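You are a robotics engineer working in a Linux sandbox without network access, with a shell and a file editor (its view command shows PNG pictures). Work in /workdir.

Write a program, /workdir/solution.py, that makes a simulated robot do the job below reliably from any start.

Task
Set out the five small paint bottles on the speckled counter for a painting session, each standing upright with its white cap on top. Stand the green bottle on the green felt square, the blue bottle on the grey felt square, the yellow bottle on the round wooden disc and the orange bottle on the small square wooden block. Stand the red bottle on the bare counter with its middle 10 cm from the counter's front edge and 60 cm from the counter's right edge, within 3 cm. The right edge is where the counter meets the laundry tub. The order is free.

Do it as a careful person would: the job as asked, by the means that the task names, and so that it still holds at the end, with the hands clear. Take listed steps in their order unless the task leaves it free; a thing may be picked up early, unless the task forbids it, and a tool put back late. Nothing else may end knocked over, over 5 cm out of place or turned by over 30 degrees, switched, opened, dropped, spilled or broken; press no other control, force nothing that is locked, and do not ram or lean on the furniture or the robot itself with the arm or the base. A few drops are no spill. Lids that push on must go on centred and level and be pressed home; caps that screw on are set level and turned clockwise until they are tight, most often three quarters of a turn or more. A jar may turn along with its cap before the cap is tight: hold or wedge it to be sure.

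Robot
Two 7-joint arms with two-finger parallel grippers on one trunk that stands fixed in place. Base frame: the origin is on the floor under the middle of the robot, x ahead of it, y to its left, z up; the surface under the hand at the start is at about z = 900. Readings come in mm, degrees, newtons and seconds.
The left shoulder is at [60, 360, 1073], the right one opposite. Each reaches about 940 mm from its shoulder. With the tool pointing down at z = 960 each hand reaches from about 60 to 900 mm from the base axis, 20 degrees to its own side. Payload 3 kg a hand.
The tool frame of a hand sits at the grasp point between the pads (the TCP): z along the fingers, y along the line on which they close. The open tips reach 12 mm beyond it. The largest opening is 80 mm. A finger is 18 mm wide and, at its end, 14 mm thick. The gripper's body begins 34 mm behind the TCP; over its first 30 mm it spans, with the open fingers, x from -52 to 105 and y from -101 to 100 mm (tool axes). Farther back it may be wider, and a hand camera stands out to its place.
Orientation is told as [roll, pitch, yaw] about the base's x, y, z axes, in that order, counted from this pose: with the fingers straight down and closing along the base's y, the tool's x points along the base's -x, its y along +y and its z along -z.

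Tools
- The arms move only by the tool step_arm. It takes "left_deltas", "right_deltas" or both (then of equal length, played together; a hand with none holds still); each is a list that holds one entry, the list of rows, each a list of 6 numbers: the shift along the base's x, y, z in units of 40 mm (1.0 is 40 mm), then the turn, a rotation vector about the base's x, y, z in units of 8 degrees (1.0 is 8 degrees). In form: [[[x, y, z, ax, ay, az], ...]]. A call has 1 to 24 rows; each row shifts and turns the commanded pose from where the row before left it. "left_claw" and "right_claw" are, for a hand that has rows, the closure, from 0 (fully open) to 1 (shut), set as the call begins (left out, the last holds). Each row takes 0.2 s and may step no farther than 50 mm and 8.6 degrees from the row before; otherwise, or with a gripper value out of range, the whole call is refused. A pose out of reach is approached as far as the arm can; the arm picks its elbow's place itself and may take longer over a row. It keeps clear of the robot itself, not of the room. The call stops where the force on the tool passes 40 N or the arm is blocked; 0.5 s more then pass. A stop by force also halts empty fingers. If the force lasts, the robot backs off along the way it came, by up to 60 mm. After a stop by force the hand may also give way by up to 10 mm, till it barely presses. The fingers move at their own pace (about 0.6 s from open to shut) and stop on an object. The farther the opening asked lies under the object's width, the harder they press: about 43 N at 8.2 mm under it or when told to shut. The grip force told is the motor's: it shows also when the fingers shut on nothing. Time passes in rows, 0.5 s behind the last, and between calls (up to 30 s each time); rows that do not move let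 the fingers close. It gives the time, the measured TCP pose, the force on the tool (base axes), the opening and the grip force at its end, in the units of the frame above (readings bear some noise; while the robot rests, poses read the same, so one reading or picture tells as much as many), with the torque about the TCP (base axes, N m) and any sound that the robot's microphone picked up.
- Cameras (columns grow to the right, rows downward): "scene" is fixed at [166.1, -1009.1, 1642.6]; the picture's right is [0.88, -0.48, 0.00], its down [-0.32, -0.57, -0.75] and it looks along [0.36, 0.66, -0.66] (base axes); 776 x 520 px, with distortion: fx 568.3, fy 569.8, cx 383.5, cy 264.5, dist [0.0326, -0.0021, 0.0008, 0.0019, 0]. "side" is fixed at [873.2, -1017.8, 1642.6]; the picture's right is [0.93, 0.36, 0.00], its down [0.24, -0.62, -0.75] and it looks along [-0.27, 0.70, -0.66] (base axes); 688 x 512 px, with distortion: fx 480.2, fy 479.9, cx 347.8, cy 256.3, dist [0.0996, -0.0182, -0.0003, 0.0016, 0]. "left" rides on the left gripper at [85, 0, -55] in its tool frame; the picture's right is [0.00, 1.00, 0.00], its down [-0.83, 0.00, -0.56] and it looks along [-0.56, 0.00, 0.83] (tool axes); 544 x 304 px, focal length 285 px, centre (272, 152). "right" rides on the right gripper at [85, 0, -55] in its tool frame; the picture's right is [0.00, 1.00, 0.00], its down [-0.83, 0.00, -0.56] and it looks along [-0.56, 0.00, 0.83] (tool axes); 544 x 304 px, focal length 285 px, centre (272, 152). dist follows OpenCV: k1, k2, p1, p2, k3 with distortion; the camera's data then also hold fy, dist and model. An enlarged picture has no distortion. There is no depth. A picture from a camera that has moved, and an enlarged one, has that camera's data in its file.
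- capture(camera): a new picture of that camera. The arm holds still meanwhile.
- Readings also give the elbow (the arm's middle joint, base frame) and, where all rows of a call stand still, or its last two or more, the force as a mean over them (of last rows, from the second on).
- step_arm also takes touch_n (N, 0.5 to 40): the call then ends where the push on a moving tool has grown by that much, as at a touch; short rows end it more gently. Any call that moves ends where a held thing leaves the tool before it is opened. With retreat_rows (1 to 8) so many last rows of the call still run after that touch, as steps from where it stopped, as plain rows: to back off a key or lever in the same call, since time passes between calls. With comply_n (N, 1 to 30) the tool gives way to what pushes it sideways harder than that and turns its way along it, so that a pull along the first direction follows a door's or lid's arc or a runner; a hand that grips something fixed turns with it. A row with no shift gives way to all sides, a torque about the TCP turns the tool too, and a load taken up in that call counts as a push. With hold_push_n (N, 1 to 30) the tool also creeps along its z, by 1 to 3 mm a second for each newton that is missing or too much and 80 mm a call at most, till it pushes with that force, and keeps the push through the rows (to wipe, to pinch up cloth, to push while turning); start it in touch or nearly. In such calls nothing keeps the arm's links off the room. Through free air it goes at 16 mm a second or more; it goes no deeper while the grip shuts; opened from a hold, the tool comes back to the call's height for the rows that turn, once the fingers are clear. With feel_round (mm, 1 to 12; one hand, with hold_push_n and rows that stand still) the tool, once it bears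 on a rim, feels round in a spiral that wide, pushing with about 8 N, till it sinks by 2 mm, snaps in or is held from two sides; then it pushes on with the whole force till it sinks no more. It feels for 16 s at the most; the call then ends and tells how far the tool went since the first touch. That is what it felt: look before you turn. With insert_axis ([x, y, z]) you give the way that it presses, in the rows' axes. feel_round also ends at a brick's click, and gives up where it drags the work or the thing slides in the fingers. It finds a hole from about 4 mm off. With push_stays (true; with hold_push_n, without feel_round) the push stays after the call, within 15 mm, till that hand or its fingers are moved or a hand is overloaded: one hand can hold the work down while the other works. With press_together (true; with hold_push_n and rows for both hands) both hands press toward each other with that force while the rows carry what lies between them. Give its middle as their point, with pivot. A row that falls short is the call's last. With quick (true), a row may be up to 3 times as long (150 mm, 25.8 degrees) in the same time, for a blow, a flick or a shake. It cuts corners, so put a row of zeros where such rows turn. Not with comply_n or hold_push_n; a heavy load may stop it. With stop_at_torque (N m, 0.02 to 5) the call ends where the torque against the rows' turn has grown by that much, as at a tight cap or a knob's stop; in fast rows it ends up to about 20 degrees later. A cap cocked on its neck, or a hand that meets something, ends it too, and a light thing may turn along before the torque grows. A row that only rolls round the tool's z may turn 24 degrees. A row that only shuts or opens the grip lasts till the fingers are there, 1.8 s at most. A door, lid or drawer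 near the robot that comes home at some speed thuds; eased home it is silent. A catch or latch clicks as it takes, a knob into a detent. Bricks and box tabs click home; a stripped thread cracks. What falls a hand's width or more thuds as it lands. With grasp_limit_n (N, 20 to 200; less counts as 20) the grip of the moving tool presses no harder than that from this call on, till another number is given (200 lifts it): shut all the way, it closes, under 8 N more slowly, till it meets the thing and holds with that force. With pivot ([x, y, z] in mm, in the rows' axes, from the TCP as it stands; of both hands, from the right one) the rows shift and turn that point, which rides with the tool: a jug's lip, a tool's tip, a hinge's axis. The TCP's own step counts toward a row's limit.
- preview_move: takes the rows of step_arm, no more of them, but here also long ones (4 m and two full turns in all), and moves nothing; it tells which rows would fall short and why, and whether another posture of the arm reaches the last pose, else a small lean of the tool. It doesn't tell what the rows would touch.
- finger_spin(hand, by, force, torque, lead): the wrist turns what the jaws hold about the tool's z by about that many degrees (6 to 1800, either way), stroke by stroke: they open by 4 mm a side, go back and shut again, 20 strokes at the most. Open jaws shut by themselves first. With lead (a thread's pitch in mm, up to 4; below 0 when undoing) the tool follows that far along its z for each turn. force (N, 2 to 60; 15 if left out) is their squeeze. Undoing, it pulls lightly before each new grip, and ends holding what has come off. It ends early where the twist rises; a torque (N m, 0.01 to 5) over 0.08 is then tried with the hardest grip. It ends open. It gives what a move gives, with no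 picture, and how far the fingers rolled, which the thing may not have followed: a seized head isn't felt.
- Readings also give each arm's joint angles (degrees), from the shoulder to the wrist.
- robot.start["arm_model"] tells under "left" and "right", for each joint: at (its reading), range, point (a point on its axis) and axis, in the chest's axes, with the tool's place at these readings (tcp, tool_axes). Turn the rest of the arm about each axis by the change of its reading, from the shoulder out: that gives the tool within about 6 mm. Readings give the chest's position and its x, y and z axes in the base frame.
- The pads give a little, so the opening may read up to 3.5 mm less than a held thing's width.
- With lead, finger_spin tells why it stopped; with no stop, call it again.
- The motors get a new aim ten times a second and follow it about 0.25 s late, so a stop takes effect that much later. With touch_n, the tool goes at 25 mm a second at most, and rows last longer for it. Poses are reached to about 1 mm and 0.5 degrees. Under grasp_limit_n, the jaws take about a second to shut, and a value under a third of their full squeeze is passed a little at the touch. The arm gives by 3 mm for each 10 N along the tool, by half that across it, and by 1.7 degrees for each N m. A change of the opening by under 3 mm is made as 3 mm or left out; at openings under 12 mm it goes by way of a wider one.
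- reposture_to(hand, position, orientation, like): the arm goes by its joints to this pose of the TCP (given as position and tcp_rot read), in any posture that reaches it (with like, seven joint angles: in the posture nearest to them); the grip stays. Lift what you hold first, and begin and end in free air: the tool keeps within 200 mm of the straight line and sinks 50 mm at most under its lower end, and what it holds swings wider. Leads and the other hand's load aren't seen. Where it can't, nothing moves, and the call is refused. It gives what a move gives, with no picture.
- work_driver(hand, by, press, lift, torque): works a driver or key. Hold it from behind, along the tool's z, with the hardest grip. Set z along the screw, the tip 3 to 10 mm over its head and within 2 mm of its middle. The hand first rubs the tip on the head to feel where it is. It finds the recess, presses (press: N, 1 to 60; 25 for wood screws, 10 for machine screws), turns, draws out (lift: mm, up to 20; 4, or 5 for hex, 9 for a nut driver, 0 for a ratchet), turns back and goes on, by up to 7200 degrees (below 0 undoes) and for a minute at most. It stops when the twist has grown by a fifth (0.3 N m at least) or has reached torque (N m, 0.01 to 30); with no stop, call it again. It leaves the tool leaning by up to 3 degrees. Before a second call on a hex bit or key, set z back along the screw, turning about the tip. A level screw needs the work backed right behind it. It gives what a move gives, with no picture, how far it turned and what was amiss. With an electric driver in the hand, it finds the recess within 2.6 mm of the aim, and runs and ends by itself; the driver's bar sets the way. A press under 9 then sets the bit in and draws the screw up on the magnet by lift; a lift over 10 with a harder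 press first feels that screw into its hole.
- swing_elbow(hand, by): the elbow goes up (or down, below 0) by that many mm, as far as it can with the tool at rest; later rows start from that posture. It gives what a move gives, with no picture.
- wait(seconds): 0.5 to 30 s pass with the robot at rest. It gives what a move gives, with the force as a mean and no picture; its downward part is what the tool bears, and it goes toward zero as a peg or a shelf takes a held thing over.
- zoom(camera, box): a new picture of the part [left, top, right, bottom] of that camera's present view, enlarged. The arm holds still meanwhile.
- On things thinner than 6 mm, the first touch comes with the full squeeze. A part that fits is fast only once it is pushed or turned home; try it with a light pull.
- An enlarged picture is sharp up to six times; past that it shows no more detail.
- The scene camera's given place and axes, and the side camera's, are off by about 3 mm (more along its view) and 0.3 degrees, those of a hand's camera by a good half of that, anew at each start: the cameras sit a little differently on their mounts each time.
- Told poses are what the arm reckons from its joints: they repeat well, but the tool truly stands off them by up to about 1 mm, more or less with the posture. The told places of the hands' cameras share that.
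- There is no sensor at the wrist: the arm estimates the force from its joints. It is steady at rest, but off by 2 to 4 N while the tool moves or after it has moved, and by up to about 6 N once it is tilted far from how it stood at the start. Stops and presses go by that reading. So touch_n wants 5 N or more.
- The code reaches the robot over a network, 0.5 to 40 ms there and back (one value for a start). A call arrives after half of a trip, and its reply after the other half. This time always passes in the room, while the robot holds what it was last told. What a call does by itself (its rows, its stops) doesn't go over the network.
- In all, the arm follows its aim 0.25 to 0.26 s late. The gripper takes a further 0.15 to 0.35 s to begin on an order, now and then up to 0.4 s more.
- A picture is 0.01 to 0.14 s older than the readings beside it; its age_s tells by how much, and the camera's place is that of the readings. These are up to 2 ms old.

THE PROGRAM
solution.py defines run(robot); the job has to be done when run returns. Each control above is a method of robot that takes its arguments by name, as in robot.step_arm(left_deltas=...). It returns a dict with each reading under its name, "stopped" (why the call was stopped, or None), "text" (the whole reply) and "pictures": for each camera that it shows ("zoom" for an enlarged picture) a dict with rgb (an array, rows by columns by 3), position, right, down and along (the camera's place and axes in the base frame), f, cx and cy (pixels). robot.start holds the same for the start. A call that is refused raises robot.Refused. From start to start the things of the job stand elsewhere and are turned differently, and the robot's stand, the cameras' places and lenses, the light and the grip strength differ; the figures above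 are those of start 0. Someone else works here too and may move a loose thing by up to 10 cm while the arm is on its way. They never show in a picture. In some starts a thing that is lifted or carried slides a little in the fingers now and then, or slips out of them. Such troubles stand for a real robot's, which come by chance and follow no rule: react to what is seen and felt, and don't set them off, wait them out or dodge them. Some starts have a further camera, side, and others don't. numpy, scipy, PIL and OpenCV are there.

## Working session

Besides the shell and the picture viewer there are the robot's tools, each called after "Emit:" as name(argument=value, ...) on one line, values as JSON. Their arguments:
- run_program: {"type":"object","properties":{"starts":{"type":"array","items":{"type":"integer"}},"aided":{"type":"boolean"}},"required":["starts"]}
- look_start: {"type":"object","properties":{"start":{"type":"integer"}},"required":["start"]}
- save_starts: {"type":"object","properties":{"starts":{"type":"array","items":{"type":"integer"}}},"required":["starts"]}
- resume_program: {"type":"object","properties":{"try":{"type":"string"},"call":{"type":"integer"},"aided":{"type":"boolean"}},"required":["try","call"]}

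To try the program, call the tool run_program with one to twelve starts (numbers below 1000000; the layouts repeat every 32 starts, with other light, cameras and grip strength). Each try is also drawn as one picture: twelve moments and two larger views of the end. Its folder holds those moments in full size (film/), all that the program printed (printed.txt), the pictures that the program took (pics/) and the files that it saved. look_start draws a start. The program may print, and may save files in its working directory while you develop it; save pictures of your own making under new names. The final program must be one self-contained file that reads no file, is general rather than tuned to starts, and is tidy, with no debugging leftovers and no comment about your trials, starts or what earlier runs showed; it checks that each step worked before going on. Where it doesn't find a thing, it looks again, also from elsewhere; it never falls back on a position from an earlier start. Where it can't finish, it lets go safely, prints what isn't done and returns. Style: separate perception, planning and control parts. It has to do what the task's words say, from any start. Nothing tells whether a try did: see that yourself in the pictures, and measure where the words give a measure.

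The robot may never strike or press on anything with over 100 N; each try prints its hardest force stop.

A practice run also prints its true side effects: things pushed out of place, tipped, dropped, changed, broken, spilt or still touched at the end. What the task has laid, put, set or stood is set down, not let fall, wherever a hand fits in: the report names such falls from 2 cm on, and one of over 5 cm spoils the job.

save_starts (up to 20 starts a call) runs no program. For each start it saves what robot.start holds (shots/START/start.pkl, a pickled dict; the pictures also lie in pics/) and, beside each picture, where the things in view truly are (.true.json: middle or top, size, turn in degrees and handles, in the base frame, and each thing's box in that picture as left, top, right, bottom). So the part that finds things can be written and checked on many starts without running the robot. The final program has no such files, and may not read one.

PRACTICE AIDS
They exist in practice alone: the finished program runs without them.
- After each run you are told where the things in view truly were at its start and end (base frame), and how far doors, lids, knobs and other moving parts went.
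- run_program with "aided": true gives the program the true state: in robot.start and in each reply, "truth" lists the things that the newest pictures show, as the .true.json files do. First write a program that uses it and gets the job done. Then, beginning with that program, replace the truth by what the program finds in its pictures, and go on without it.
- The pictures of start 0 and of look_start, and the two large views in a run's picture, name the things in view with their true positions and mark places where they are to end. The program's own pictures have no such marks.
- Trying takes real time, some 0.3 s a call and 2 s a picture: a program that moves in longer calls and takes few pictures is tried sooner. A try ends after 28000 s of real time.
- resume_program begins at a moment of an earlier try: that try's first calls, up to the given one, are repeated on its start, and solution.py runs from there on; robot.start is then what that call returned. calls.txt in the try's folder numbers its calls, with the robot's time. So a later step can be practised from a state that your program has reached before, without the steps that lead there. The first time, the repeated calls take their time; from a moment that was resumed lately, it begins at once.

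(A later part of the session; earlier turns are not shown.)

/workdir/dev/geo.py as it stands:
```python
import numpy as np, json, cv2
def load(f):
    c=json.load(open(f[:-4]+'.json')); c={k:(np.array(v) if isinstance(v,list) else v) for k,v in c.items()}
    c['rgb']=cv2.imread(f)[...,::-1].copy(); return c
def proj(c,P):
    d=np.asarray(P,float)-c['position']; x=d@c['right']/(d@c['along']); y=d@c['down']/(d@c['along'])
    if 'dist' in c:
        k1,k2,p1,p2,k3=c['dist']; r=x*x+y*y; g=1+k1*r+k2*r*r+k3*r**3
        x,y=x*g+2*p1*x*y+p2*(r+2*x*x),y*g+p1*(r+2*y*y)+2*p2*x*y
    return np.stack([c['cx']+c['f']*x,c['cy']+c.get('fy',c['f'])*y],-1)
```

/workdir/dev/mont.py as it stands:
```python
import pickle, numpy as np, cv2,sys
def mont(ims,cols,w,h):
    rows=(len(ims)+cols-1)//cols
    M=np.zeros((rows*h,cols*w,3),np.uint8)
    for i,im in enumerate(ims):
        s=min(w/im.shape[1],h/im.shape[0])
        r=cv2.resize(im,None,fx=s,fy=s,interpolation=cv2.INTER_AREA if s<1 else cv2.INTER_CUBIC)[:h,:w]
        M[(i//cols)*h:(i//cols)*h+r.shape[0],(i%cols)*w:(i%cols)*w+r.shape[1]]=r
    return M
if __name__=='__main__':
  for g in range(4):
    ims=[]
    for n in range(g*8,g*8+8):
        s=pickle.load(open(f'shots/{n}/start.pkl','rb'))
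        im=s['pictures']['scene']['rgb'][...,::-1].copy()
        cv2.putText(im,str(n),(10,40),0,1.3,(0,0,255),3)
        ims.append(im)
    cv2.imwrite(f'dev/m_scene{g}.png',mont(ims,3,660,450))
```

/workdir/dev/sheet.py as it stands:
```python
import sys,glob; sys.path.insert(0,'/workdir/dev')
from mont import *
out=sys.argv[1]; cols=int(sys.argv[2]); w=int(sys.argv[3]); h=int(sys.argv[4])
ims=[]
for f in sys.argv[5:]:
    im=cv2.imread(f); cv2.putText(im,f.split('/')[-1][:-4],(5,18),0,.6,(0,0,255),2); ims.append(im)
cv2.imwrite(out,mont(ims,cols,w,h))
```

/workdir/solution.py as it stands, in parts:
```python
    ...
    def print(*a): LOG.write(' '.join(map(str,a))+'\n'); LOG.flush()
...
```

```bash
cd /workdir; python3 dev/sheet.py dev/s.png 2 776 520 shots/10/pics/000_scene.png shots/14/pics/000_scene.png
```

```text
(no output)
```

View /workdir/dev/s.png

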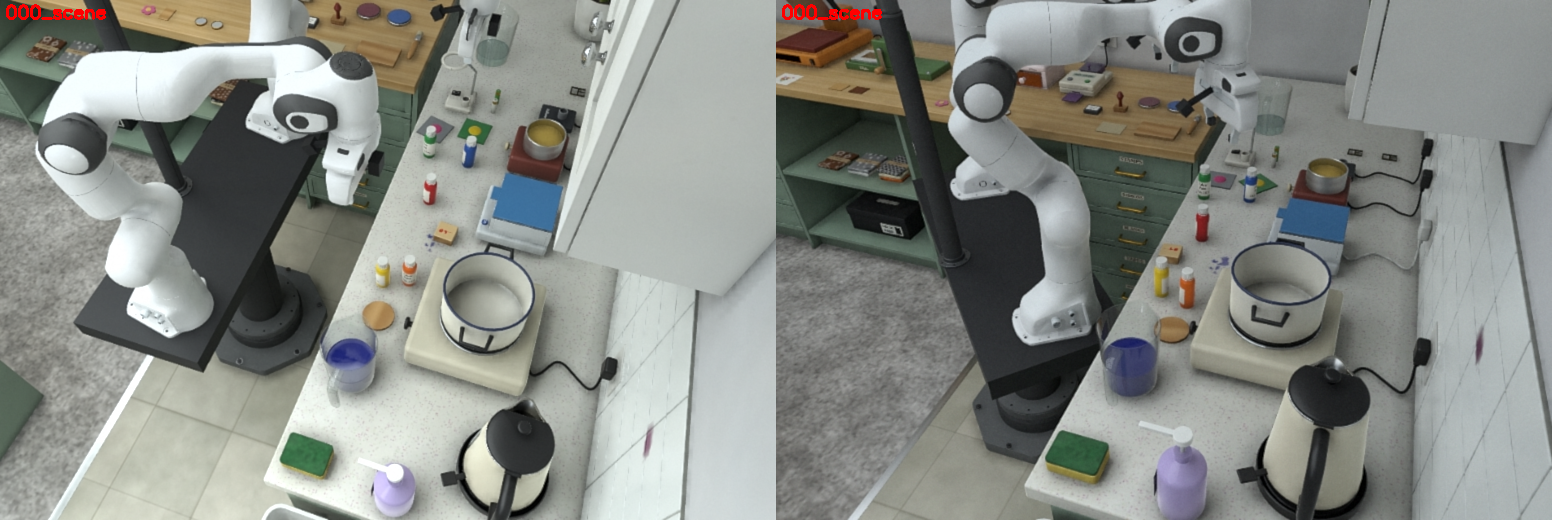

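```bash
cd /workdir; cat >> dev/geo.py <<'E'
def frame_of(n):
    T=json.load(open(f'/workdir/shots/{n%32}/pics/000_scene.true.json'))['things']
    c=[t for t in T if t['name']=='dye counter top'][0]
    a=np.radians(c['yaw']+90); X=np.array([np.cos(a),np.sin(a),0]);Y=np.array([-X[1],X[0],0])
    o=np.array(c['top'])*[1,1,0]-120*X-620*Y
    return o,np.array([X,Y,[0,0,1]]).T
E
python3 - <<'E'
import sys; sys.path.insert(0,'/workdir/dev')
from geo import *
from scipy.optimize import least_squares
def tri(obs):
    cs=[(load(f'/workdir/shots/{n}/pics/000_scene.png'),frame_of(n),uv) for n,uv in obs]
    r=least_squares(lambda p:np.concatenate([proj(c,o+R@p)-uv for c,(o,R),uv in cs]),[300,600,1200]); return r.x.round(),np.abs(r.fun).max().round(1)
print('cabinet',tri([(10,(554,250)),(14,(1349-776,118))]))
print('corner',tri([(10,(264,480)),(14,(1026-776,487))]))
E
```

```text
cabinet (array([ 405.,  308., 1484.]), np.float64(2.0))
corner (array([ -2.,  17., 865.]), np.float64(1.8))
```

```bash
cd /workdir; cp solution.py dev/probe_pick.py; cat > solution.py <<'E'
import numpy as np, cv2, pickle, time
from scipy.spatial.transform import Rotation as Rot
E=lambda *a:Rot.from_euler('xyz',a,degrees=True)
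def pose(r,h):
    return np.array(r[h+'_position']), E(*r[h+'_tcp_rot'])
def run(robot):
    LOG=open('log.txt','w')
    def print(*a): LOG.write(' '.join(map(str,a))+'\n'); LOG.flush()
    st={'r':robot.start}; shots=[]
    def rows(h,p,rot,step=40):
        p0,r0=pose(st['r'],h)
        d=np.array(p)-p0; w=(rot*r0.inv()).as_rotvec(degrees=True)
        n=int(min(24,max(1,np.ceil(np.linalg.norm(d)/step),np.ceil(np.linalg.norm(w)/8))))
        return [list(np.r_[d/40/n,w/8/n])]*n
    def ok(h,p,rot):
        r=robot.preview_move(**{h+'_deltas':[rows(h,p,rot)]}); print('   pv',r['text'],[k for k in r])
        return 'fall short' not in r['text']
    def move(h,p,rot,**k):
        r=robot.step_arm(**{h+'_deltas':[rows(h,p,rot)]},**k); st['r']=r
        print('  move',h,np.round(p),'err %.1f'%np.linalg.norm(np.array(r[h+'_position'])-p),r['stopped'],r[h+'_joint angles'])
    def shot(h,tag):
        r=robot.capture(camera=h); shots.append(dict(tag=tag,hand=h,pic=r['pictures'][h],truth=r['truth'],pos=st['r'][h+'_position'],rot=st['r'][h+'_tcp_rot'],width=st['r'][h+'_width']))
    T=robot.start['truth']
    c=[t for t in T if t['name']=='dye counter top'][0]
    a=np.radians(c['yaw']+90); X=np.array([np.cos(a),np.sin(a)]);Y=np.array([-X[1],X[0]]); A=np.degrees(a)
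    o=np.array(c['top'][:2])-120*X-620*Y
    W=lambda u,v,z:np.r_[o+u*X+v*Y,z]
    for h in('left','right'):
        p,_=pose(st['r'],h); move(h,[p[0]-90,p[1],1220],E(0,20,0)); shot(h,'first')
    sh={'left':np.array([60,360]),'right':np.array([60,-360])}
    park={'left':[330,500,1250],'right':[330,-500,1250]}
    last=None
    for v in list(range(1200,-1,-120)):
        h=min(sh,key=lambda h:np.linalg.norm(sh[h]-W(0,v,0)[:2])); ot='left' if h=='right' else 'right'
        if h!=last and (last or h=='left'): move(ot,park[ot],E(0,0,0))
        if h!=last and not last and h=='right': move(ot,park[ot],E(0,0,0))
        last=h
        for uc,pitch in[(0,12),(-30,6),(-70,0),(-120,-8)]:
            R=E(0,pitch,A); cam=W(uc,v,1240); p=cam-R.apply([-85,0,55])
            if ok(h,p,R): move(h,p,R); shot(h,'survey'); print('survey',v,uc); break
    # close looks
    for t in T:
        if t['name'] in('paint bottle','felt patch','printing block','wooden blank'):
            q=np.array(t['centre'][:2]); h=min(sh,key=lambda h:np.linalg.norm(sh[h]-q)); ot='left' if h=='right' else 'right'
            if h!=last: move(last,[*pose(st['r'],last)[0][:2],1150],E(0,0,A)); move(ot,park[ot],E(0,0,0)); move(h,[*q,1150],E(0,0,A))
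            last=h
            move(h,[*(q-10*X),1085],E(0,0,A),**{h+'_claw':.25}); shot(h,'close')
    pickle.dump(dict(shots=shots,truth=T,o=o,A=A),open('data.pkl','wb'))
E
```

```text
(no output)
```

Emit:
run_program(starts=[33,34,36,38,43,46,49,54,55,59], aided=true)

```text
start 33: the program ran to its end; ended at 72 s after 69 calls; force stops 0; side effects: none; picture: runs/007_start33/film.png
truly, at the start (base frame, mm): paint bottle middle [580.0, 155.0, 949.0], turned 109.0 degrees; felt patch middle [740.0, 282.0, 903.0], turned 121.0 degrees; paint bottle middle [706.0, 176.0, 949.0], turned -75.0 degrees; felt patch middle [579.0, 263.0, 903.0], turned 109.0 degrees; paint bottle middle [588.0, -224.0, 949.0], turned -44.0 degrees; wooden blank middle [599.0, -376.0, 904.0], turned -4.0 degrees; paint bottle middle [681.0, -231.0, 949.0], turned 55.0 degrees; printing block middle [627.0, 66.0, 912.0], turned 161.0 degrees; paint bottle middle [645.0, -32.0, 949.0], turned 159.0 degrees; dye counter top top [650.0, -160.0, 900.0], turned -90.0 degrees; hot plate dial middle [707.0, -370.0, 939.0], turned to 0.0 degrees (shut 0.0, open 160.0); dye pot middle [860.0, -320.0, 1035.0], turned -90.0 degrees; hot plate middle [852.0, -320.0, 941.0], turned -90.0 degrees; ultrasonic cleaner start key middle [804.0, -40.0, 942.0], slid to -0.0 (shut 0.0, open 3.0); magnifier light middle [612.0, 406.0, 969.0], turned -90.0 degrees; magnifier light switch middle [612.0, 412.0, 920.0], turned to -10.0 degrees (shut -10.0, open 10.0)
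truly, at the end (base frame, mm): paint bottle middle [580.0, 155.0, 949.0], turned 109.0 degrees; felt patch middle [740.0, 282.0, 903.0], turned 121.0 degrees; paint bottle middle [706.0, 176.0, 949.0], turned -75.0 degrees; felt patch middle [579.0, 263.0, 903.0], turned 109.0 degrees; paint bottle middle [588.0, -224.0, 949.0], turned -44.0 degrees; wooden blank middle [599.0, -376.0, 904.0], turned -4.0 degrees; paint bottle middle [681.0, -231.0, 949.0], turned 55.0 degrees; printing block middle [627.0, 66.0, 912.0], turned 161.0 degrees; paint bottle middle [645.0, -32.0, 949.0], turned 159.0 degrees; dye counter top top [650.0, -160.0, 900.0], turned -90.0 degrees; ultrasonic cleaner start key middle [804.0, -40.0, 942.0], slid to -0.0 (shut 0.0, open 3.0); ultrasonic cleaner lid middle [889.0, 10.0, 999.0], turned to -0.0 degrees (shut 0.0, open 95.0); ultrasonic cleaner middle [877.0, 10.0, 948.0], turned -90.0 degrees; batik wax pot dial middle [802.0, 240.0, 932.0], turned to 0.0 degrees (shut 0.0, open 140.0); dye pot middle [860.0, -320.0, 1035.0], turned -90.0 degrees; hot plate dial middle [707.0, -370.0, 939.0], turned to 0.0 degrees (shut 0.0, open 160.0)
truly, parts that move: hot plate dial turns from 0 (shut) to 160 (open) degrees: 0 at the start, 0 to 0 on the way, 0 at the end; ultrasonic cleaner start key slides from 0 (shut) to 3 (open) mm: -0 at the start, -0 to -0 on the way, -0 at the end; magnifier light switch turns from -10 (shut) to 10 (open) degrees: -10 at the start, -10 to -10 on the way, -10 at the end; ultrasonic cleaner lid turns from 0 (shut) to 95 (open) degrees: -0 at the start, -0 to -0 on the way, -0 at the end; batik wax pot dial turns from 0 (shut) to 140 (open) degrees: 0 at the start, 0 to 0 on the way, 0 at the end; wool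 wash bottle pump slides from 0 (shut) to 16 (open) mm: -0 at the start, -0 to -0 on the way, -0 at the end; kettle switch turns from 0 (shut) to 14 (open) degrees: 0 at the start, 0 to 0 on the way, 0 at the end

start 34: the program ran to its end; ended at 60 s after 66 calls; force stops 0; side effects: none; picture: runs/007_start34/film.png
truly, at the start (base frame, mm): paint bottle middle [548.0, 235.0, 949.0], turned 156.0 degrees; felt patch middle [680.0, 320.0, 903.0], turned 0.0 degrees; paint bottle middle [670.0, 230.0, 949.0], turned 0.0 degrees; felt patch middle [555.0, 326.0, 903.0], turned -61.0 degrees; paint bottle middle [548.0, -160.0, 949.0], turned 169.0 degrees; wooden blank middle [533.0, -298.0, 904.0], turned 50.0 degrees; paint bottle middle [620.0, -190.0, 949.0], turned 0.0 degrees; printing block middle [688.0, -74.0, 912.0], turned 1.0 degrees; paint bottle middle [590.0, 54.0, 949.0], turned 52.0 degrees; dye counter top top [600.0, -110.0, 900.0], turned -90.0 degrees; dye pot middle [810.0, -270.0, 1035.0], turned -90.0 degrees; magnifier light middle [562.0, 456.0, 969.0], turned -90.0 degrees; hot plate dial middle [657.0, -320.0, 939.0], turned to 0.0 degrees (shut 0.0, open 160.0); magnifier light switch middle [562.0, 462.0, 920.0], turned to -10.0 degrees (shut -10.0, open 10.0); spare battery middle [680.0, 440.0, 925.0], turned 0.0 degrees; batik wax pot dial middle [752.0, 290.0, 932.0], turned to 0.0 degrees (shut 0.0, open 140.0)
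truly, at the end (base frame, mm): paint bottle middle [548.0, 235.0, 949.0], turned 156.0 degrees; felt patch middle [680.0, 320.0, 903.0], turned 0.0 degrees; paint bottle middle [670.0, 230.0, 949.0], turned 0.0 degrees; felt patch middle [555.0, 326.0, 903.0], turned -61.0 degrees; paint bottle middle [548.0, -160.0, 949.0], turned 169.0 degrees; wooden blank middle [533.0, -298.0, 904.0], turned 50.0 degrees; paint bottle middle [620.0, -190.0, 949.0], turned 0.0 degrees; printing block middle [688.0, -74.0, 912.0], turned 1.0 degrees; paint bottle middle [590.0, 54.0, 949.0], turned 52.0 degrees; dye counter top top [600.0, -110.0, 900.0], turned -90.0 degrees; ultrasonic cleaner start key middle [754.0, 10.0, 942.0], slid to -0.0 (shut 0.0, open 3.0); ultrasonic cleaner lid middle [839.0, 60.0, 999.0], turned to -0.0 degrees (shut 0.0, open 95.0); ultrasonic cleaner middle [827.0, 60.0, 948.0], turned -90.0 degrees; batik wax pot dial middle [752.0, 290.0, 932.0], turned to 0.0 degrees (shut 0.0, open 140.0); dye jug middle [570.0, -470.0, 972.0], turned -90.0 degrees; batik wax pot middle [835.0, 290.0, 955.0], turned -90.0 degrees
truly, parts that move: hot plate dial turns from 0 (shut) to 160 (open) degrees: 0 at the start, 0 to 0 on the way, 0 at the end; magnifier light switch turns from -10 (shut) to 10 (open) degrees: -10 at the start, -10 to -10 on the way, -10 at the end; batik wax pot dial turns from 0 (shut) to 140 (open) degrees: 0 at the start, 0 to 0 on the way, 0 at the end; ultrasonic cleaner start key slides from 0 (shut) to 3 (open) mm: -0 at the start, -0 to -0 on the way, -0 at the end; ultrasonic cleaner lid turns from 0 (shut) to 95 (open) degrees: -0 at the start, -0 to -0 on the way, -0 at the end; wool wash bottle pump slides from 0 (shut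) to 16 (open) mm: -0 at the start, -0 to -0 on the way, -0 at the end; kettle switch turns from 0 (shut) to 14 (open) degrees: 0 at the start, 0 to 0 on the way, 0 at the end

start 36: the program ran to its end; ended at 43 s after 56 calls; force stops 0; side effects: none; picture: runs/007_start36/film.png
truly, at the start (base frame, mm): paint bottle middle [509.0, -249.0, 949.0], turned -82.0 degrees; felt patch middle [649.0, -279.0, 903.0], turned 87.0 degrees; paint bottle middle [580.0, -345.0, 949.0], turned 49.0 degrees; felt patch middle [442.0, -327.0, 903.0], turned 170.0 degrees; paint bottle middle [229.0, -542.0, 949.0], turned 174.0 degrees; wooden blank middle [170.0, -665.0, 904.0], turned -45.0 degrees; paint bottle middle [269.0, -608.0, 949.0], turned -45.0 degrees; printing block middle [356.0, -552.0, 912.0], turned -71.0 degrees; paint bottle middle [389.0, -431.0, 949.0], turned -45.0 degrees; dye counter top top [311.0, -537.0, 900.0], turned -135.0 degrees; ultrasonic cleaner lid middle [601.0, -586.0, 999.0], turned to -0.0 degrees (shut 0.0, open 95.0); ultrasonic cleaner start key middle [505.0, -561.0, 942.0], slid to -0.0 (shut 0.0, open 3.0); ultrasonic cleaner middle [592.0, -578.0, 948.0], turned -135.0 degrees; dye pot middle [347.0, -799.0, 1035.0], turned -135.0 degrees; magnifier light switch middle [688.0, -105.0, 920.0], turned to -10.0 degrees (shut -10.0, open 10.0); magnifier light middle [685.0, -111.0, 969.0], turned -135.0 degrees
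truly, at the end (base frame, mm): paint bottle middle [509.0, -249.0, 949.0], turned -82.0 degrees; felt patch middle [649.0, -279.0, 903.0], turned 87.0 degrees; paint bottle middle [580.0, -345.0, 949.0], turned 49.0 degrees; felt patch middle [442.0, -327.0, 903.0], turned 170.0 degrees; paint bottle middle [229.0, -542.0, 949.0], turned 174.0 degrees; wooden blank middle [170.0, -665.0, 904.0], turned -45.0 degrees; paint bottle middle [269.0, -608.0, 949.0], turned -45.0 degrees; printing block middle [356.0, -552.0, 912.0], turned -71.0 degrees; paint bottle middle [389.0, -431.0, 949.0], turned -45.0 degrees; dye counter top top [311.0, -537.0, 900.0], turned -135.0 degrees; ultrasonic cleaner start key middle [505.0, -561.0, 942.0], slid to -0.0 (shut 0.0, open 3.0); ultrasonic cleaner lid middle [601.0, -586.0, 999.0], turned to -0.0 degrees (shut 0.0, open 95.0); ultrasonic cleaner middle [592.0, -578.0, 948.0], turned -135.0 degrees; batik wax pot dial middle [702.0, -362.0, 932.0], turned to 0.0 degrees (shut 0.0, open 140.0); hot plate dial middle [203.0, -726.0, 939.0], turned to 0.0 degrees (shut 0.0, open 160.0); dye pot middle [347.0, -799.0, 1035.0], turned -135.0 degrees
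truly, parts that move: ultrasonic cleaner lid turns from 0 (shut) to 95 (open) degrees: -0 at the start, -0 to -0 on the way, -0 at the end; ultrasonic cleaner start key slides from 0 (shut) to 3 (open) mm: -0 at the start, -0 to -0 on the way, -0 at the end; magnifier light switch turns from -10 (shut) to 10 (open) degrees: -10 at the start, -10 to -10 on the way, -10 at the end; hot plate dial turns from 0 (shut) to 160 (open) degrees: 0 at the start, 0 to 0 on the way, 0 at the end; batik wax pot dial turns from 0 (shut) to 140 (open) degrees: 0 at the start, 0 to 0 on the way, 0 at the end; wool wash bottle pump slides from 0 (shut) to 16 (open) mm: -0 at the start, -0 to -0 on the way, -0 at the end; kettle switch turns from 0 (shut) to 14 (open) degrees: 0 at the start, 0 to 0 on the way, 0 at the end

start 38: the program ran to its end; ended at 68 s after 66 calls; force stops 0; side effects: none; picture: runs/007_start38/film.png
truly, at the start (base frame, mm): paint bottle middle [534.0, 291.0, 949.0], turned 47.0 degrees; felt patch middle [603.0, 200.0, 903.0], turned -86.0 degrees; paint bottle middle [674.0, 291.0, 949.0], turned -128.0 degrees; felt patch middle [586.0, 379.0, 903.0], turned -179.0 degrees; paint bottle middle [539.0, -162.0, 949.0], turned -169.0 degrees; wooden blank middle [590.0, -250.0, 904.0], turned 0.0 degrees; paint bottle middle [622.0, -155.0, 949.0], turned -42.0 degrees; printing block middle [689.0, -4.0, 912.0], turned 16.0 degrees; paint bottle middle [578.0, 92.0, 949.0], turned 131.0 degrees; dye counter top top [600.0, -60.0, 900.0], turned -90.0 degrees; hot plate dial middle [657.0, -270.0, 939.0], turned to 0.0 degrees (shut 0.0, open 160.0); dye pot middle [810.0, -220.0, 1035.0], turned -90.0 degrees; dye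 jug middle [570.0, -420.0, 972.0], turned -90.0 degrees; hot plate middle [802.0, -220.0, 941.0], turned -90.0 degrees; batik wax pot dial middle [752.0, 340.0, 932.0], turned to 0.0 degrees (shut 0.0, open 140.0); magnifier light middle [562.0, 506.0, 969.0], turned -90.0 degrees
truly, at the end (base frame, mm): paint bottle middle [534.0, 291.0, 949.0], turned 47.0 degrees; felt patch middle [603.0, 200.0, 903.0], turned -86.0 degrees; paint bottle middle [674.0, 291.0, 949.0], turned -128.0 degrees; felt patch middle [586.0, 379.0, 903.0], turned -179.0 degrees; paint bottle middle [539.0, -162.0, 949.0], turned -169.0 degrees; wooden blank middle [590.0, -250.0, 904.0], turned 0.0 degrees; paint bottle middle [622.0, -155.0, 949.0], turned -42.0 degrees; printing block middle [689.0, -4.0, 912.0], turned 16.0 degrees; paint bottle middle [578.0, 92.0, 949.0], turned 131.0 degrees; dye counter top top [600.0, -60.0, 900.0], turned -90.0 degrees; ultrasonic cleaner start key middle [754.0, 60.0, 942.0], slid to -0.0 (shut 0.0, open 3.0); ultrasonic cleaner lid middle [839.0, 110.0, 999.0], turned to -0.0 degrees (shut 0.0, open 95.0); ultrasonic cleaner middle [827.0, 110.0, 948.0], turned -90.0 degrees; batik wax pot dial middle [752.0, 340.0, 932.0], turned to 0.0 degrees (shut 0.0, open 140.0); dye jug middle [570.0, -420.0, 972.0], turned -90.0 degrees; batik wax pot middle [835.0, 340.0, 955.0], turned -90.0 degrees
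truly, parts that move: hot plate dial turns from 0 (shut) to 160 (open) degrees: 0 at the start, 0 to 0 on the way, 0 at the end; batik wax pot dial turns from 0 (shut) to 140 (open) degrees: 0 at the start, 0 to 0 on the way, 0 at the end; magnifier light switch turns from -10 (shut) to 10 (open) degrees: -10 at the start, -10 to -10 on the way, -10 at the end; ultrasonic cleaner start key slides from 0 (shut) to 3 (open) mm: -0 at the start, -0 to -0 on the way, -0 at the end; ultrasonic cleaner lid turns from 0 (shut) to 95 (open) degrees: -0 at the start, -0 to -0 on the way, -0 at the end; wool wash bottle pump slides from 0 (shut) to 16 (open) mm: -0 at the start, -0 to -0 on the way, -0 at the end; kettle switch turns from 0 (shut) to 14 (open) degrees: 0 at the start, 0 to 0 on the way, 0 at the end

start 43: the program ran to its end; ended at 62 s after 66 calls; force stops 0; side effects: none; picture: runs/007_start43/film.png
truly, at the start (base frame, mm): paint bottle middle [587.0, 235.0, 949.0], turned 156.0 degrees; felt patch middle [697.0, 346.0, 903.0], turned -94.0 degrees; paint bottle middle [715.0, 217.0, 949.0], turned 123.0 degrees; felt patch middle [576.0, 332.0, 903.0], turned -9.0 degrees; paint bottle middle [571.0, -173.0, 949.0], turned 38.0 degrees; wooden blank middle [621.0, -312.0, 904.0], turned -124.0 degrees; paint bottle middle [664.0, -160.0, 949.0], turned -107.0 degrees; printing block middle [718.0, 62.0, 912.0], turned -109.0 degrees; paint bottle middle [630.0, 56.0, 949.0], turned -114.0 degrees; dye counter top top [650.0, -110.0, 900.0], turned -90.0 degrees; hot plate dial middle [707.0, -320.0, 939.0], turned to 0.0 degrees (shut 0.0, open 160.0); dye pot middle [860.0, -270.0, 1035.0], turned -90.0 degrees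; dye jug middle [620.0, -470.0, 972.0], turned -90.0 degrees; hot plate middle [852.0, -270.0, 941.0], turned -90.0 degrees; magnifier light middle [612.0, 456.0, 969.0], turned -90.0 degrees; magnifier light switch middle [612.0, 462.0, 920.0], turned to -10.0 degrees (shut -10.0, open 10.0)
truly, at the end (base frame, mm): paint bottle middle [587.0, 235.0, 949.0], turned 156.0 degrees; felt patch middle [697.0, 346.0, 903.0], turned -94.0 degrees; paint bottle middle [715.0, 217.0, 949.0], turned 123.0 degrees; felt patch middle [576.0, 332.0, 903.0], turned -9.0 degrees; paint bottle middle [571.0, -173.0, 949.0], turned 38.0 degrees; wooden blank middle [621.0, -312.0, 904.0], turned -124.0 degrees; paint bottle middle [664.0, -160.0, 949.0], turned -107.0 degrees; printing block middle [718.0, 62.0, 912.0], turned -109.0 degrees; paint bottle middle [630.0, 56.0, 949.0], turned -114.0 degrees; dye counter top top [650.0, -110.0, 900.0], turned -90.0 degrees; ultrasonic cleaner start key middle [804.0, 10.0, 942.0], slid to -0.0 (shut 0.0, open 3.0); ultrasonic cleaner lid middle [889.0, 60.0, 999.0], turned to -0.0 degrees (shut 0.0, open 95.0); ultrasonic cleaner middle [877.0, 60.0, 948.0], turned -90.0 degrees; batik wax pot dial middle [802.0, 290.0, 932.0], turned to 0.0 degrees (shut 0.0, open 140.0); batik wax pot middle [885.0, 290.0, 955.0], turned -90.0 degrees; dye jug middle [620.0, -470.0, 972.0], turned -90.0 degrees
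truly, parts that move: hot plate dial turns from 0 (shut) to 160 (open) degrees: 0 at the start, 0 to 0 on the way, 0 at the end; magnifier light switch turns from -10 (shut) to 10 (open) degrees: -10 at the start, -10 to -10 on the way, -10 at the end; ultrasonic cleaner start key slides from 0 (shut) to 3 (open) mm: -0 at the start, -0 to -0 on the way, -0 at the end; batik wax pot dial turns from 0 (shut) to 140 (open) degrees: 0 at the start, 0 to 0 on the way, 0 at the end; ultrasonic cleaner lid turns from 0 (shut) to 95 (open) degrees: -0 at the start, -0 to -0 on the way, -0 at the end; wool wash bottle pump slides from 0 (shut) to 16 (open) mm: -0 at the start, -0 to -0 on the way, -0 at the end; kettle switch turns from 0 (shut) to 14 (open) degrees: 0 at the start, 0 to 0 on the way, 0 at the end

start 46: the program ran to its end; ended at 44 s after 56 calls; force stops 0; side effects: none; picture: runs/007_start46/film.png
truly, at the start (base frame, mm): paint bottle middle [495.0, -254.0, 949.0], turned -45.0 degrees; felt patch middle [666.0, -264.0, 903.0], turned 6.0 degrees; paint bottle middle [599.0, -323.0, 949.0], turned 40.0 degrees; felt patch middle [580.0, -198.0, 903.0], turned -45.0 degrees; paint bottle middle [212.0, -561.0, 949.0], turned 100.0 degrees; wooden blank middle [177.0, -679.0, 904.0], turned -29.0 degrees; paint bottle middle [246.0, -620.0, 949.0], turned -176.0 degrees; printing block middle [291.0, -453.0, 912.0], turned -130.0 degrees; paint bottle middle [396.0, -420.0, 949.0], turned 147.0 degrees; dye counter top top [311.0, -537.0, 900.0], turned -135.0 degrees; magnifier light middle [685.0, -111.0, 969.0], turned -135.0 degrees; magnifier light switch middle [688.0, -105.0, 920.0], turned to -10.0 degrees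 (shut -10.0, open 10.0); ultrasonic cleaner start key middle [505.0, -561.0, 942.0], slid to -0.0 (shut 0.0, open 3.0); ultrasonic cleaner lid middle [601.0, -586.0, 999.0], turned to -0.0 degrees (shut 0.0, open 95.0); hot plate dial middle [203.0, -726.0, 939.0], turned to 0.0 degrees (shut 0.0, open 160.0); spare battery middle [757.0, -205.0, 925.0], turned -45.0 degrees
truly, at the end (base frame, mm): paint bottle middle [495.0, -254.0, 949.0], turned -45.0 degrees; felt patch middle [666.0, -264.0, 903.0], turned 6.0 degrees; paint bottle middle [599.0, -323.0, 949.0], turned 40.0 degrees; felt patch middle [580.0, -198.0, 903.0], turned -45.0 degrees; paint bottle middle [212.0, -561.0, 949.0], turned 100.0 degrees; wooden blank middle [177.0, -679.0, 904.0], turned -29.0 degrees; paint bottle middle [246.0, -620.0, 949.0], turned -176.0 degrees; printing block middle [291.0, -453.0, 912.0], turned -130.0 degrees; paint bottle middle [396.0, -420.0, 949.0], turned 147.0 degrees; dye counter top top [311.0, -537.0, 900.0], turned -135.0 degrees; ultrasonic cleaner start key middle [505.0, -561.0, 942.0], slid to -0.0 (shut 0.0, open 3.0); ultrasonic cleaner lid middle [601.0, -586.0, 999.0], turned to -0.0 degrees (shut 0.0, open 95.0); ultrasonic cleaner middle [592.0, -578.0, 948.0], turned -135.0 degrees; batik wax pot dial middle [702.0, -362.0, 932.0], turned to 0.0 degrees (shut 0.0, open 140.0); label printer print key middle [491.0, 612.0, 912.0], slid to -0.0 (shut 0.0, open 3.0); label printer text key middle [442.0, 661.0, 912.0], slid to -0.0 (shut 0.0, open 3.0)
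truly, parts that move: magnifier light switch turns from -10 (shut) to 10 (open) degrees: -10 at the start, -10 to -10 on the way, -10 at the end; ultrasonic cleaner start key slides from 0 (shut) to 3 (open) mm: -0 at the start, -0 to -0 on the way, -0 at the end; ultrasonic cleaner lid turns from 0 (shut) to 95 (open) degrees: -0 at the start, -0 to -0 on the way, -0 at the end; hot plate dial turns from 0 (shut) to 160 (open) degrees: 0 at the start, 0 to 0 on the way, 0 at the end; label printer text key slides from 0 (shut) to 3 (open) mm: -0 at the start, -0 to -0 on the way, -0 at the end; label printer print key slides from 0 (shut) to 3 (open) mm: -0 at the start, -0 to -0 on the way, -0 at the end; batik wax pot dial turns from 0 (shut) to 140 (open) degrees: 0 at the start, 0 to 0 on the way, 0 at the end; wool wash bottle pump slides from 0 (shut) to 16 (open) mm: -0 at the start, -0 to -0 on the way, -0 at the end

start 49: the program ran to its end; ended at 63 s after 66 calls; force stops 0; side effects: none; picture: runs/007_start49/film.png
truly, at the start (base frame, mm): paint bottle middle [665.0, 206.0, 949.0], turned -40.0 degrees; felt patch middle [783.0, 361.0, 903.0], turned -11.0 degrees; paint bottle middle [770.0, 230.0, 949.0], turned 0.0 degrees; felt patch middle [640.0, 335.0, 903.0], turned 52.0 degrees; paint bottle middle [648.0, -192.0, 949.0], turned 83.0 degrees; wooden blank middle [626.0, -309.0, 904.0], turned -45.0 degrees; paint bottle middle [724.0, -221.0, 949.0], turned 63.0 degrees; printing block middle [740.0, 132.0, 912.0], turned -17.0 degrees; paint bottle middle [692.0, 3.0, 949.0], turned -28.0 degrees; dye counter top top [700.0, -110.0, 900.0], turned -90.0 degrees; magnifier light middle [662.0, 456.0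, 969.0], turned -90.0 degrees; magnifier light switch middle [662.0, 462.0, 920.0], turned to -10.0 degrees (shut -10.0, open 10.0); hot plate dial middle [757.0, -320.0, 939.0], turned to 0.0 degrees (shut 0.0, open 160.0); dye jug middle [670.0, -470.0, 972.0], turned -90.0 degrees; spare battery middle [780.0, 440.0, 925.0], turned 0.0 degrees; dye pot middle [910.0, -270.0, 1035.0], turned -90.0 degrees
truly, at the end (base frame, mm): paint bottle middle [665.0, 206.0, 949.0], turned -40.0 degrees; felt patch middle [783.0, 361.0, 903.0], turned -11.0 degrees; paint bottle middle [770.0, 230.0, 949.0], turned 0.0 degrees; felt patch middle [640.0, 335.0, 903.0], turned 52.0 degrees; paint bottle middle [648.0, -192.0, 949.0], turned 83.0 degrees; wooden blank middle [626.0, -309.0, 904.0], turned -45.0 degrees; paint bottle middle [724.0, -221.0, 949.0], turned 63.0 degrees; printing block middle [740.0, 132.0, 912.0], turned -17.0 degrees; paint bottle middle [692.0, 3.0, 949.0], turned -28.0 degrees; dye counter top top [700.0, -110.0, 900.0], turned -90.0 degrees; ultrasonic cleaner start key middle [854.0, 10.0, 942.0], slid to -0.0 (shut 0.0, open 3.0); ultrasonic cleaner lid middle [939.0, 60.0, 999.0], turned to -0.0 degrees (shut 0.0, open 95.0); ultrasonic cleaner middle [927.0, 60.0, 948.0], turned -90.0 degrees; dye pot middle [910.0, -270.0, 1035.0], turned -90.0 degrees; hot plate dial middle [757.0, -320.0, 939.0], turned to 0.0 degrees (shut 0.0, open 160.0); batik wax pot dial middle [852.0, 290.0, 932.0], turned to 0.0 degrees (shut 0.0, open 140.0)
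truly, parts that move: magnifier light switch turns from -10 (shut) to 10 (open) degrees: -10 at the start, -10 to -10 on the way, -10 at the end; hot plate dial turns from 0 (shut) to 160 (open) degrees: 0 at the start, 0 to 0 on the way, 0 at the end; batik wax pot dial turns from 0 (shut) to 140 (open) degrees: 0 at the start, 0 to 0 on the way, 0 at the end; ultrasonic cleaner start key slides from 0 (shut) to 3 (open) mm: -0 at the start, -0 to -0 on the way, -0 at the end; ultrasonic cleaner lid turns from 0 (shut) to 95 (open) degrees: -0 at the start, -0 to -0 on the way, -0 at the end; kettle switch turns from 0 (shut) to 14 (open) degrees: 0 at the start, 0 to 0 on the way, 0 at the end; wool wash bottle pump slides from 0 (shut) to 16 (open) mm: -0 at the start, -0 to -0 on the way, -0 at the end

start 54: the program ran to its end; ended at 49 s after 56 calls; force stops 0; side effects: none; picture: runs/007_start54/film.png
truly, at the start (base frame, mm): paint bottle middle [472.0, -258.0, 949.0], turned 172.0 degrees; felt patch middle [665.0, -268.0, 903.0], turned 93.0 degrees; paint bottle middle [588.0, -334.0, 949.0], turned 130.0 degrees; felt patch middle [580.0, -198.0, 903.0], turned -45.0 degrees; paint bottle middle [198.0, -552.0, 949.0], turned -45.0 degrees; wooden blank middle [155.0, -648.0, 904.0], turned 102.0 degrees; paint bottle middle [269.0, -608.0, 949.0], turned -45.0 degrees; printing block middle [532.0, -452.0, 912.0], turned -123.0 degrees; paint bottle middle [419.0, -381.0, 949.0], turned 144.0 degrees; dye counter top top [311.0, -537.0, 900.0], turned -135.0 degrees; ultrasonic cleaner lid middle [601.0, -586.0, 999.0], turned to -0.0 degrees (shut 0.0, open 95.0); ultrasonic cleaner start key middle [505.0, -561.0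, 942.0], slid to -0.0 (shut 0.0, open 3.0); ultrasonic cleaner middle [592.0, -578.0, 948.0], turned -135.0 degrees; magnifier light middle [684.0, -111.0, 969.0], turned -135.0 degrees; magnifier light switch middle [688.0, -106.0, 920.0], turned to -10.0 degrees (shut -10.0, open 10.0); dye pot middle [346.0, -799.0, 1035.0], turned -135.0 degrees
truly, at the end (base frame, mm): paint bottle middle [472.0, -258.0, 949.0], turned 172.0 degrees; felt patch middle [665.0, -268.0, 903.0], turned 93.0 degrees; paint bottle middle [588.0, -334.0, 949.0], turned 130.0 degrees; felt patch middle [580.0, -198.0, 903.0], turned -45.0 degrees; paint bottle middle [198.0, -552.0, 949.0], turned -45.0 degrees; wooden blank middle [155.0, -648.0, 904.0], turned 102.0 degrees; paint bottle middle [269.0, -608.0, 949.0], turned -45.0 degrees; printing block middle [532.0, -452.0, 912.0], turned -123.0 degrees; paint bottle middle [419.0, -381.0, 949.0], turned 144.0 degrees; dye counter top top [311.0, -537.0, 900.0], turned -135.0 degrees; ultrasonic cleaner start key middle [505.0, -561.0, 942.0], slid to -0.0 (shut 0.0, open 3.0); ultrasonic cleaner lid middle [601.0, -586.0, 999.0], turned to -0.0 degrees (shut 0.0, open 95.0); ultrasonic cleaner middle [592.0, -578.0, 948.0], turned -135.0 degrees; batik wax pot dial middle [702.0, -362.0, 932.0], turned to 0.0 degrees (shut 0.0, open 140.0); batik wax pot middle [760.0, -421.0, 955.0], turned -135.0 degrees; label printer print key middle [491.0, 612.0, 912.0], slid to -0.0 (shut 0.0, open 3.0)
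truly, parts that move: ultrasonic cleaner lid turns from 0 (shut) to 95 (open) degrees: -0 at the start, -0 to -0 on the way, -0 at the end; ultrasonic cleaner start key slides from 0 (shut) to 3 (open) mm: -0 at the start, -0 to -0 on the way, -0 at the end; magnifier light switch turns from -10 (shut) to 10 (open) degrees: -10 at the start, -10 to -10 on the way, -10 at the end; batik wax pot dial turns from 0 (shut) to 140 (open) degrees: 0 at the start, 0 to 0 on the way, 0 at the end; hot plate dial turns from 0 (shut) to 160 (open) degrees: 0 at the start, 0 to 0 on the way, 0 at the end; label printer print key slides from 0 (shut) to 3 (open) mm: -0 at the start, -0 to -0 on the way, -0 at the end; label printer text key slides from 0 (shut) to 3 (open) mm: -0 at the start, -0 to -0 on the way, -0 at the end; wool wash bottle pump slides from 0 (shut) to 16 (open) mm: -0 at the start, -0 to -0 on the way, -0 at the end

start 55: the program ran to its end; ended at 62 s after 66 calls; force stops 0; side effects: none; picture: runs/007_start55/film.png
truly, at the start (base frame, mm): paint bottle middle [530.0, 233.0, 949.0], turned 62.0 degrees; felt patch middle [565.0, 336.0, 903.0], turned -160.0 degrees; paint bottle middle [677.0, 213.0, 949.0], turned 156.0 degrees; felt patch middle [567.0, 131.0, 903.0], turned -124.0 degrees; paint bottle middle [519.0, -181.0, 949.0], turned -91.0 degrees; wooden blank middle [528.0, -298.0, 904.0], turned -103.0 degrees; paint bottle middle [611.0, -192.0, 949.0], turned -3.0 degrees; printing block middle [666.0, 315.0, 912.0], turned 20.0 degrees; paint bottle middle [584.0, 4.0, 949.0], turned 26.0 degrees; dye counter top top [600.0, -110.0, 900.0], turned -90.0 degrees; dye pot middle [810.0, -270.0, 1035.0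], turned -90.0 degrees; hot plate dial middle [657.0, -320.0, 939.0], turned to 0.0 degrees (shut 0.0, open 160.0); hot plate middle [802.0, -270.0, 941.0], turned -90.0 degrees; dye jug middle [570.0, -470.0, 972.0], turned -90.0 degrees; ultrasonic cleaner start key middle [754.0, 10.0, 942.0], slid to -0.0 (shut 0.0, open 3.0); magnifier light middle [562.0, 456.0, 969.0], turned -90.0 degrees
truly, at the end (base frame, mm): paint bottle middle [530.0, 233.0, 949.0], turned 62.0 degrees; felt patch middle [565.0, 336.0, 903.0], turned -160.0 degrees; paint bottle middle [677.0, 213.0, 949.0], turned 156.0 degrees; felt patch middle [567.0, 131.0, 903.0], turned -124.0 degrees; paint bottle middle [519.0, -181.0, 949.0], turned -91.0 degrees; wooden blank middle [528.0, -298.0, 904.0], turned -103.0 degrees; paint bottle middle [611.0, -192.0, 949.0], turned -3.0 degrees; printing block middle [666.0, 315.0, 912.0], turned 20.0 degrees; paint bottle middle [584.0, 4.0, 949.0], turned 26.0 degrees; dye counter top top [600.0, -110.0, 900.0], turned -90.0 degrees; ultrasonic cleaner start key middle [754.0, 10.0, 942.0], slid to -0.0 (shut 0.0, open 3.0); ultrasonic cleaner lid middle [839.0, 60.0, 999.0], turned to -0.0 degrees (shut 0.0, open 95.0); ultrasonic cleaner middle [827.0, 60.0, 948.0], turned -90.0 degrees; hot plate dial middle [657.0, -320.0, 939.0], turned to 0.0 degrees (shut 0.0, open 160.0); dye pot middle [810.0, -270.0, 1035.0], turned -90.0 degrees; batik wax pot dial middle [752.0, 290.0, 932.0], turned to 0.0 degrees (shut 0.0, open 140.0)
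truly, parts that move: hot plate dial turns from 0 (shut) to 160 (open) degrees: 0 at the start, 0 to 0 on the way, 0 at the end; ultrasonic cleaner start key slides from 0 (shut) to 3 (open) mm: -0 at the start, -0 to -0 on the way, -0 at the end; ultrasonic cleaner lid turns from 0 (shut) to 95 (open) degrees: -0 at the start, -0 to -0 on the way, -0 at the end; magnifier light switch turns from -10 (shut) to 10 (open) degrees: -10 at the start, -10 to -10 on the way, -10 at the end; batik wax pot dial turns from 0 (shut) to 140 (open) degrees: 0 at the start, 0 to 0 on the way, 0 at the end; wool wash bottle pump slides from 0 (shut) to 16 (open) mm: -0 at the start, -0 to -0 on the way, -0 at the end; kettle switch turns from 0 (shut) to 14 (open) degrees: 0 at the start, 0 to 0 on the way, 0 at the end

start 59: the program ran to its end; ended at 58 s after 66 calls; force stops 0; side effects: none; picture: runs/007_start59/film.png
truly, at the start (base frame, mm): paint bottle middle [520.0, 223.0, 949.0], turned -1.0 degrees; felt patch middle [617.0, 336.0, 903.0], turned -163.0 degrees; paint bottle middle [670.0, 230.0, 949.0], turned 0.0 degrees; felt patch middle [545.0, 119.0, 903.0], turned -32.0 degrees; paint bottle middle [536.0, -176.0, 949.0], turned 36.0 degrees; wooden blank middle [525.0, -296.0, 904.0], turned -33.0 degrees; paint bottle middle [620.0, -190.0, 949.0], turned 0.0 degrees; printing block middle [642.0, 78.0, 912.0], turned -177.0 degrees; paint bottle middle [580.0, 20.0, 949.0], turned 0.0 degrees; dye counter top top [600.0, -110.0, 900.0], turned -90.0 degrees; hot plate dial middle [657.0, -320.0, 939.0], turned to 0.0 degrees (shut 0.0, open 160.0); dye pot middle [810.0, -270.0, 1035.0], turned -90.0 degrees; magnifier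 light middle [562.0, 456.0, 969.0], turned -90.0 degrees; magnifier light switch middle [562.0, 462.0, 920.0], turned to -10.0 degrees (shut -10.0, open 10.0); dye jug middle [570.0, -470.0, 972.0], turned -90.0 degrees; batik wax pot dial middle [752.0, 290.0, 932.0], turned to 0.0 degrees (shut 0.0, open 140.0)
truly, at the end (base frame, mm): paint bottle middle [520.0, 223.0, 949.0], turned -1.0 degrees; felt patch middle [617.0, 336.0, 903.0], turned -163.0 degrees; paint bottle middle [670.0, 230.0, 949.0], turned 0.0 degrees; felt patch middle [545.0, 119.0, 903.0], turned -32.0 degrees; paint bottle middle [536.0, -176.0, 949.0], turned 36.0 degrees; wooden blank middle [525.0, -296.0, 904.0], turned -33.0 degrees; paint bottle middle [620.0, -190.0, 949.0], turned 0.0 degrees; printing block middle [642.0, 78.0, 912.0], turned -177.0 degrees; paint bottle middle [580.0, 20.0, 949.0], turned 0.0 degrees; dye counter top top [600.0, -110.0, 900.0], turned -90.0 degrees; ultrasonic cleaner start key middle [754.0, 10.0, 942.0], slid to -0.0 (shut 0.0, open 3.0); ultrasonic cleaner lid middle [839.0, 60.0, 999.0], turned to -0.0 degrees (shut 0.0, open 95.0); ultrasonic cleaner middle [827.0, 60.0, 948.0], turned -90.0 degrees; batik wax pot dial middle [752.0, 290.0, 932.0], turned to 0.0 degrees (shut 0.0, open 140.0); dye jug middle [570.0, -470.0, 972.0], turned -90.0 degrees; hot plate dial middle [657.0, -320.0, 939.0], turned to 0.0 degrees (shut 0.0, open 160.0)
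truly, parts that move: hot plate dial turns from 0 (shut) to 160 (open) degrees: 0 at the start, 0 to 0 on the way, 0 at the end; magnifier light switch turns from -10 (shut) to 10 (open) degrees: -10 at the start, -10 to -10 on the way, -10 at the end; batik wax pot dial turns from 0 (shut) to 140 (open) degrees: 0 at the start, 0 to 0 on the way, 0 at the end; ultrasonic cleaner start key slides from 0 (shut) to 3 (open) mm: -0 at the start, -0 to -0 on the way, -0 at the end; ultrasonic cleaner lid turns from 0 (shut) to 95 (open) degrees: -0 at the start, -0 to -0 on the way, -0 at the end; wool wash bottle pump slides from 0 (shut) to 16 (open) mm: -0 at the start, -0 to -0 on the way, -0 at the end; kettle switch turns from 0 (shut) to 14 (open) degrees: 0 at the start, 0 to 0 on the way, 0 at the end
```

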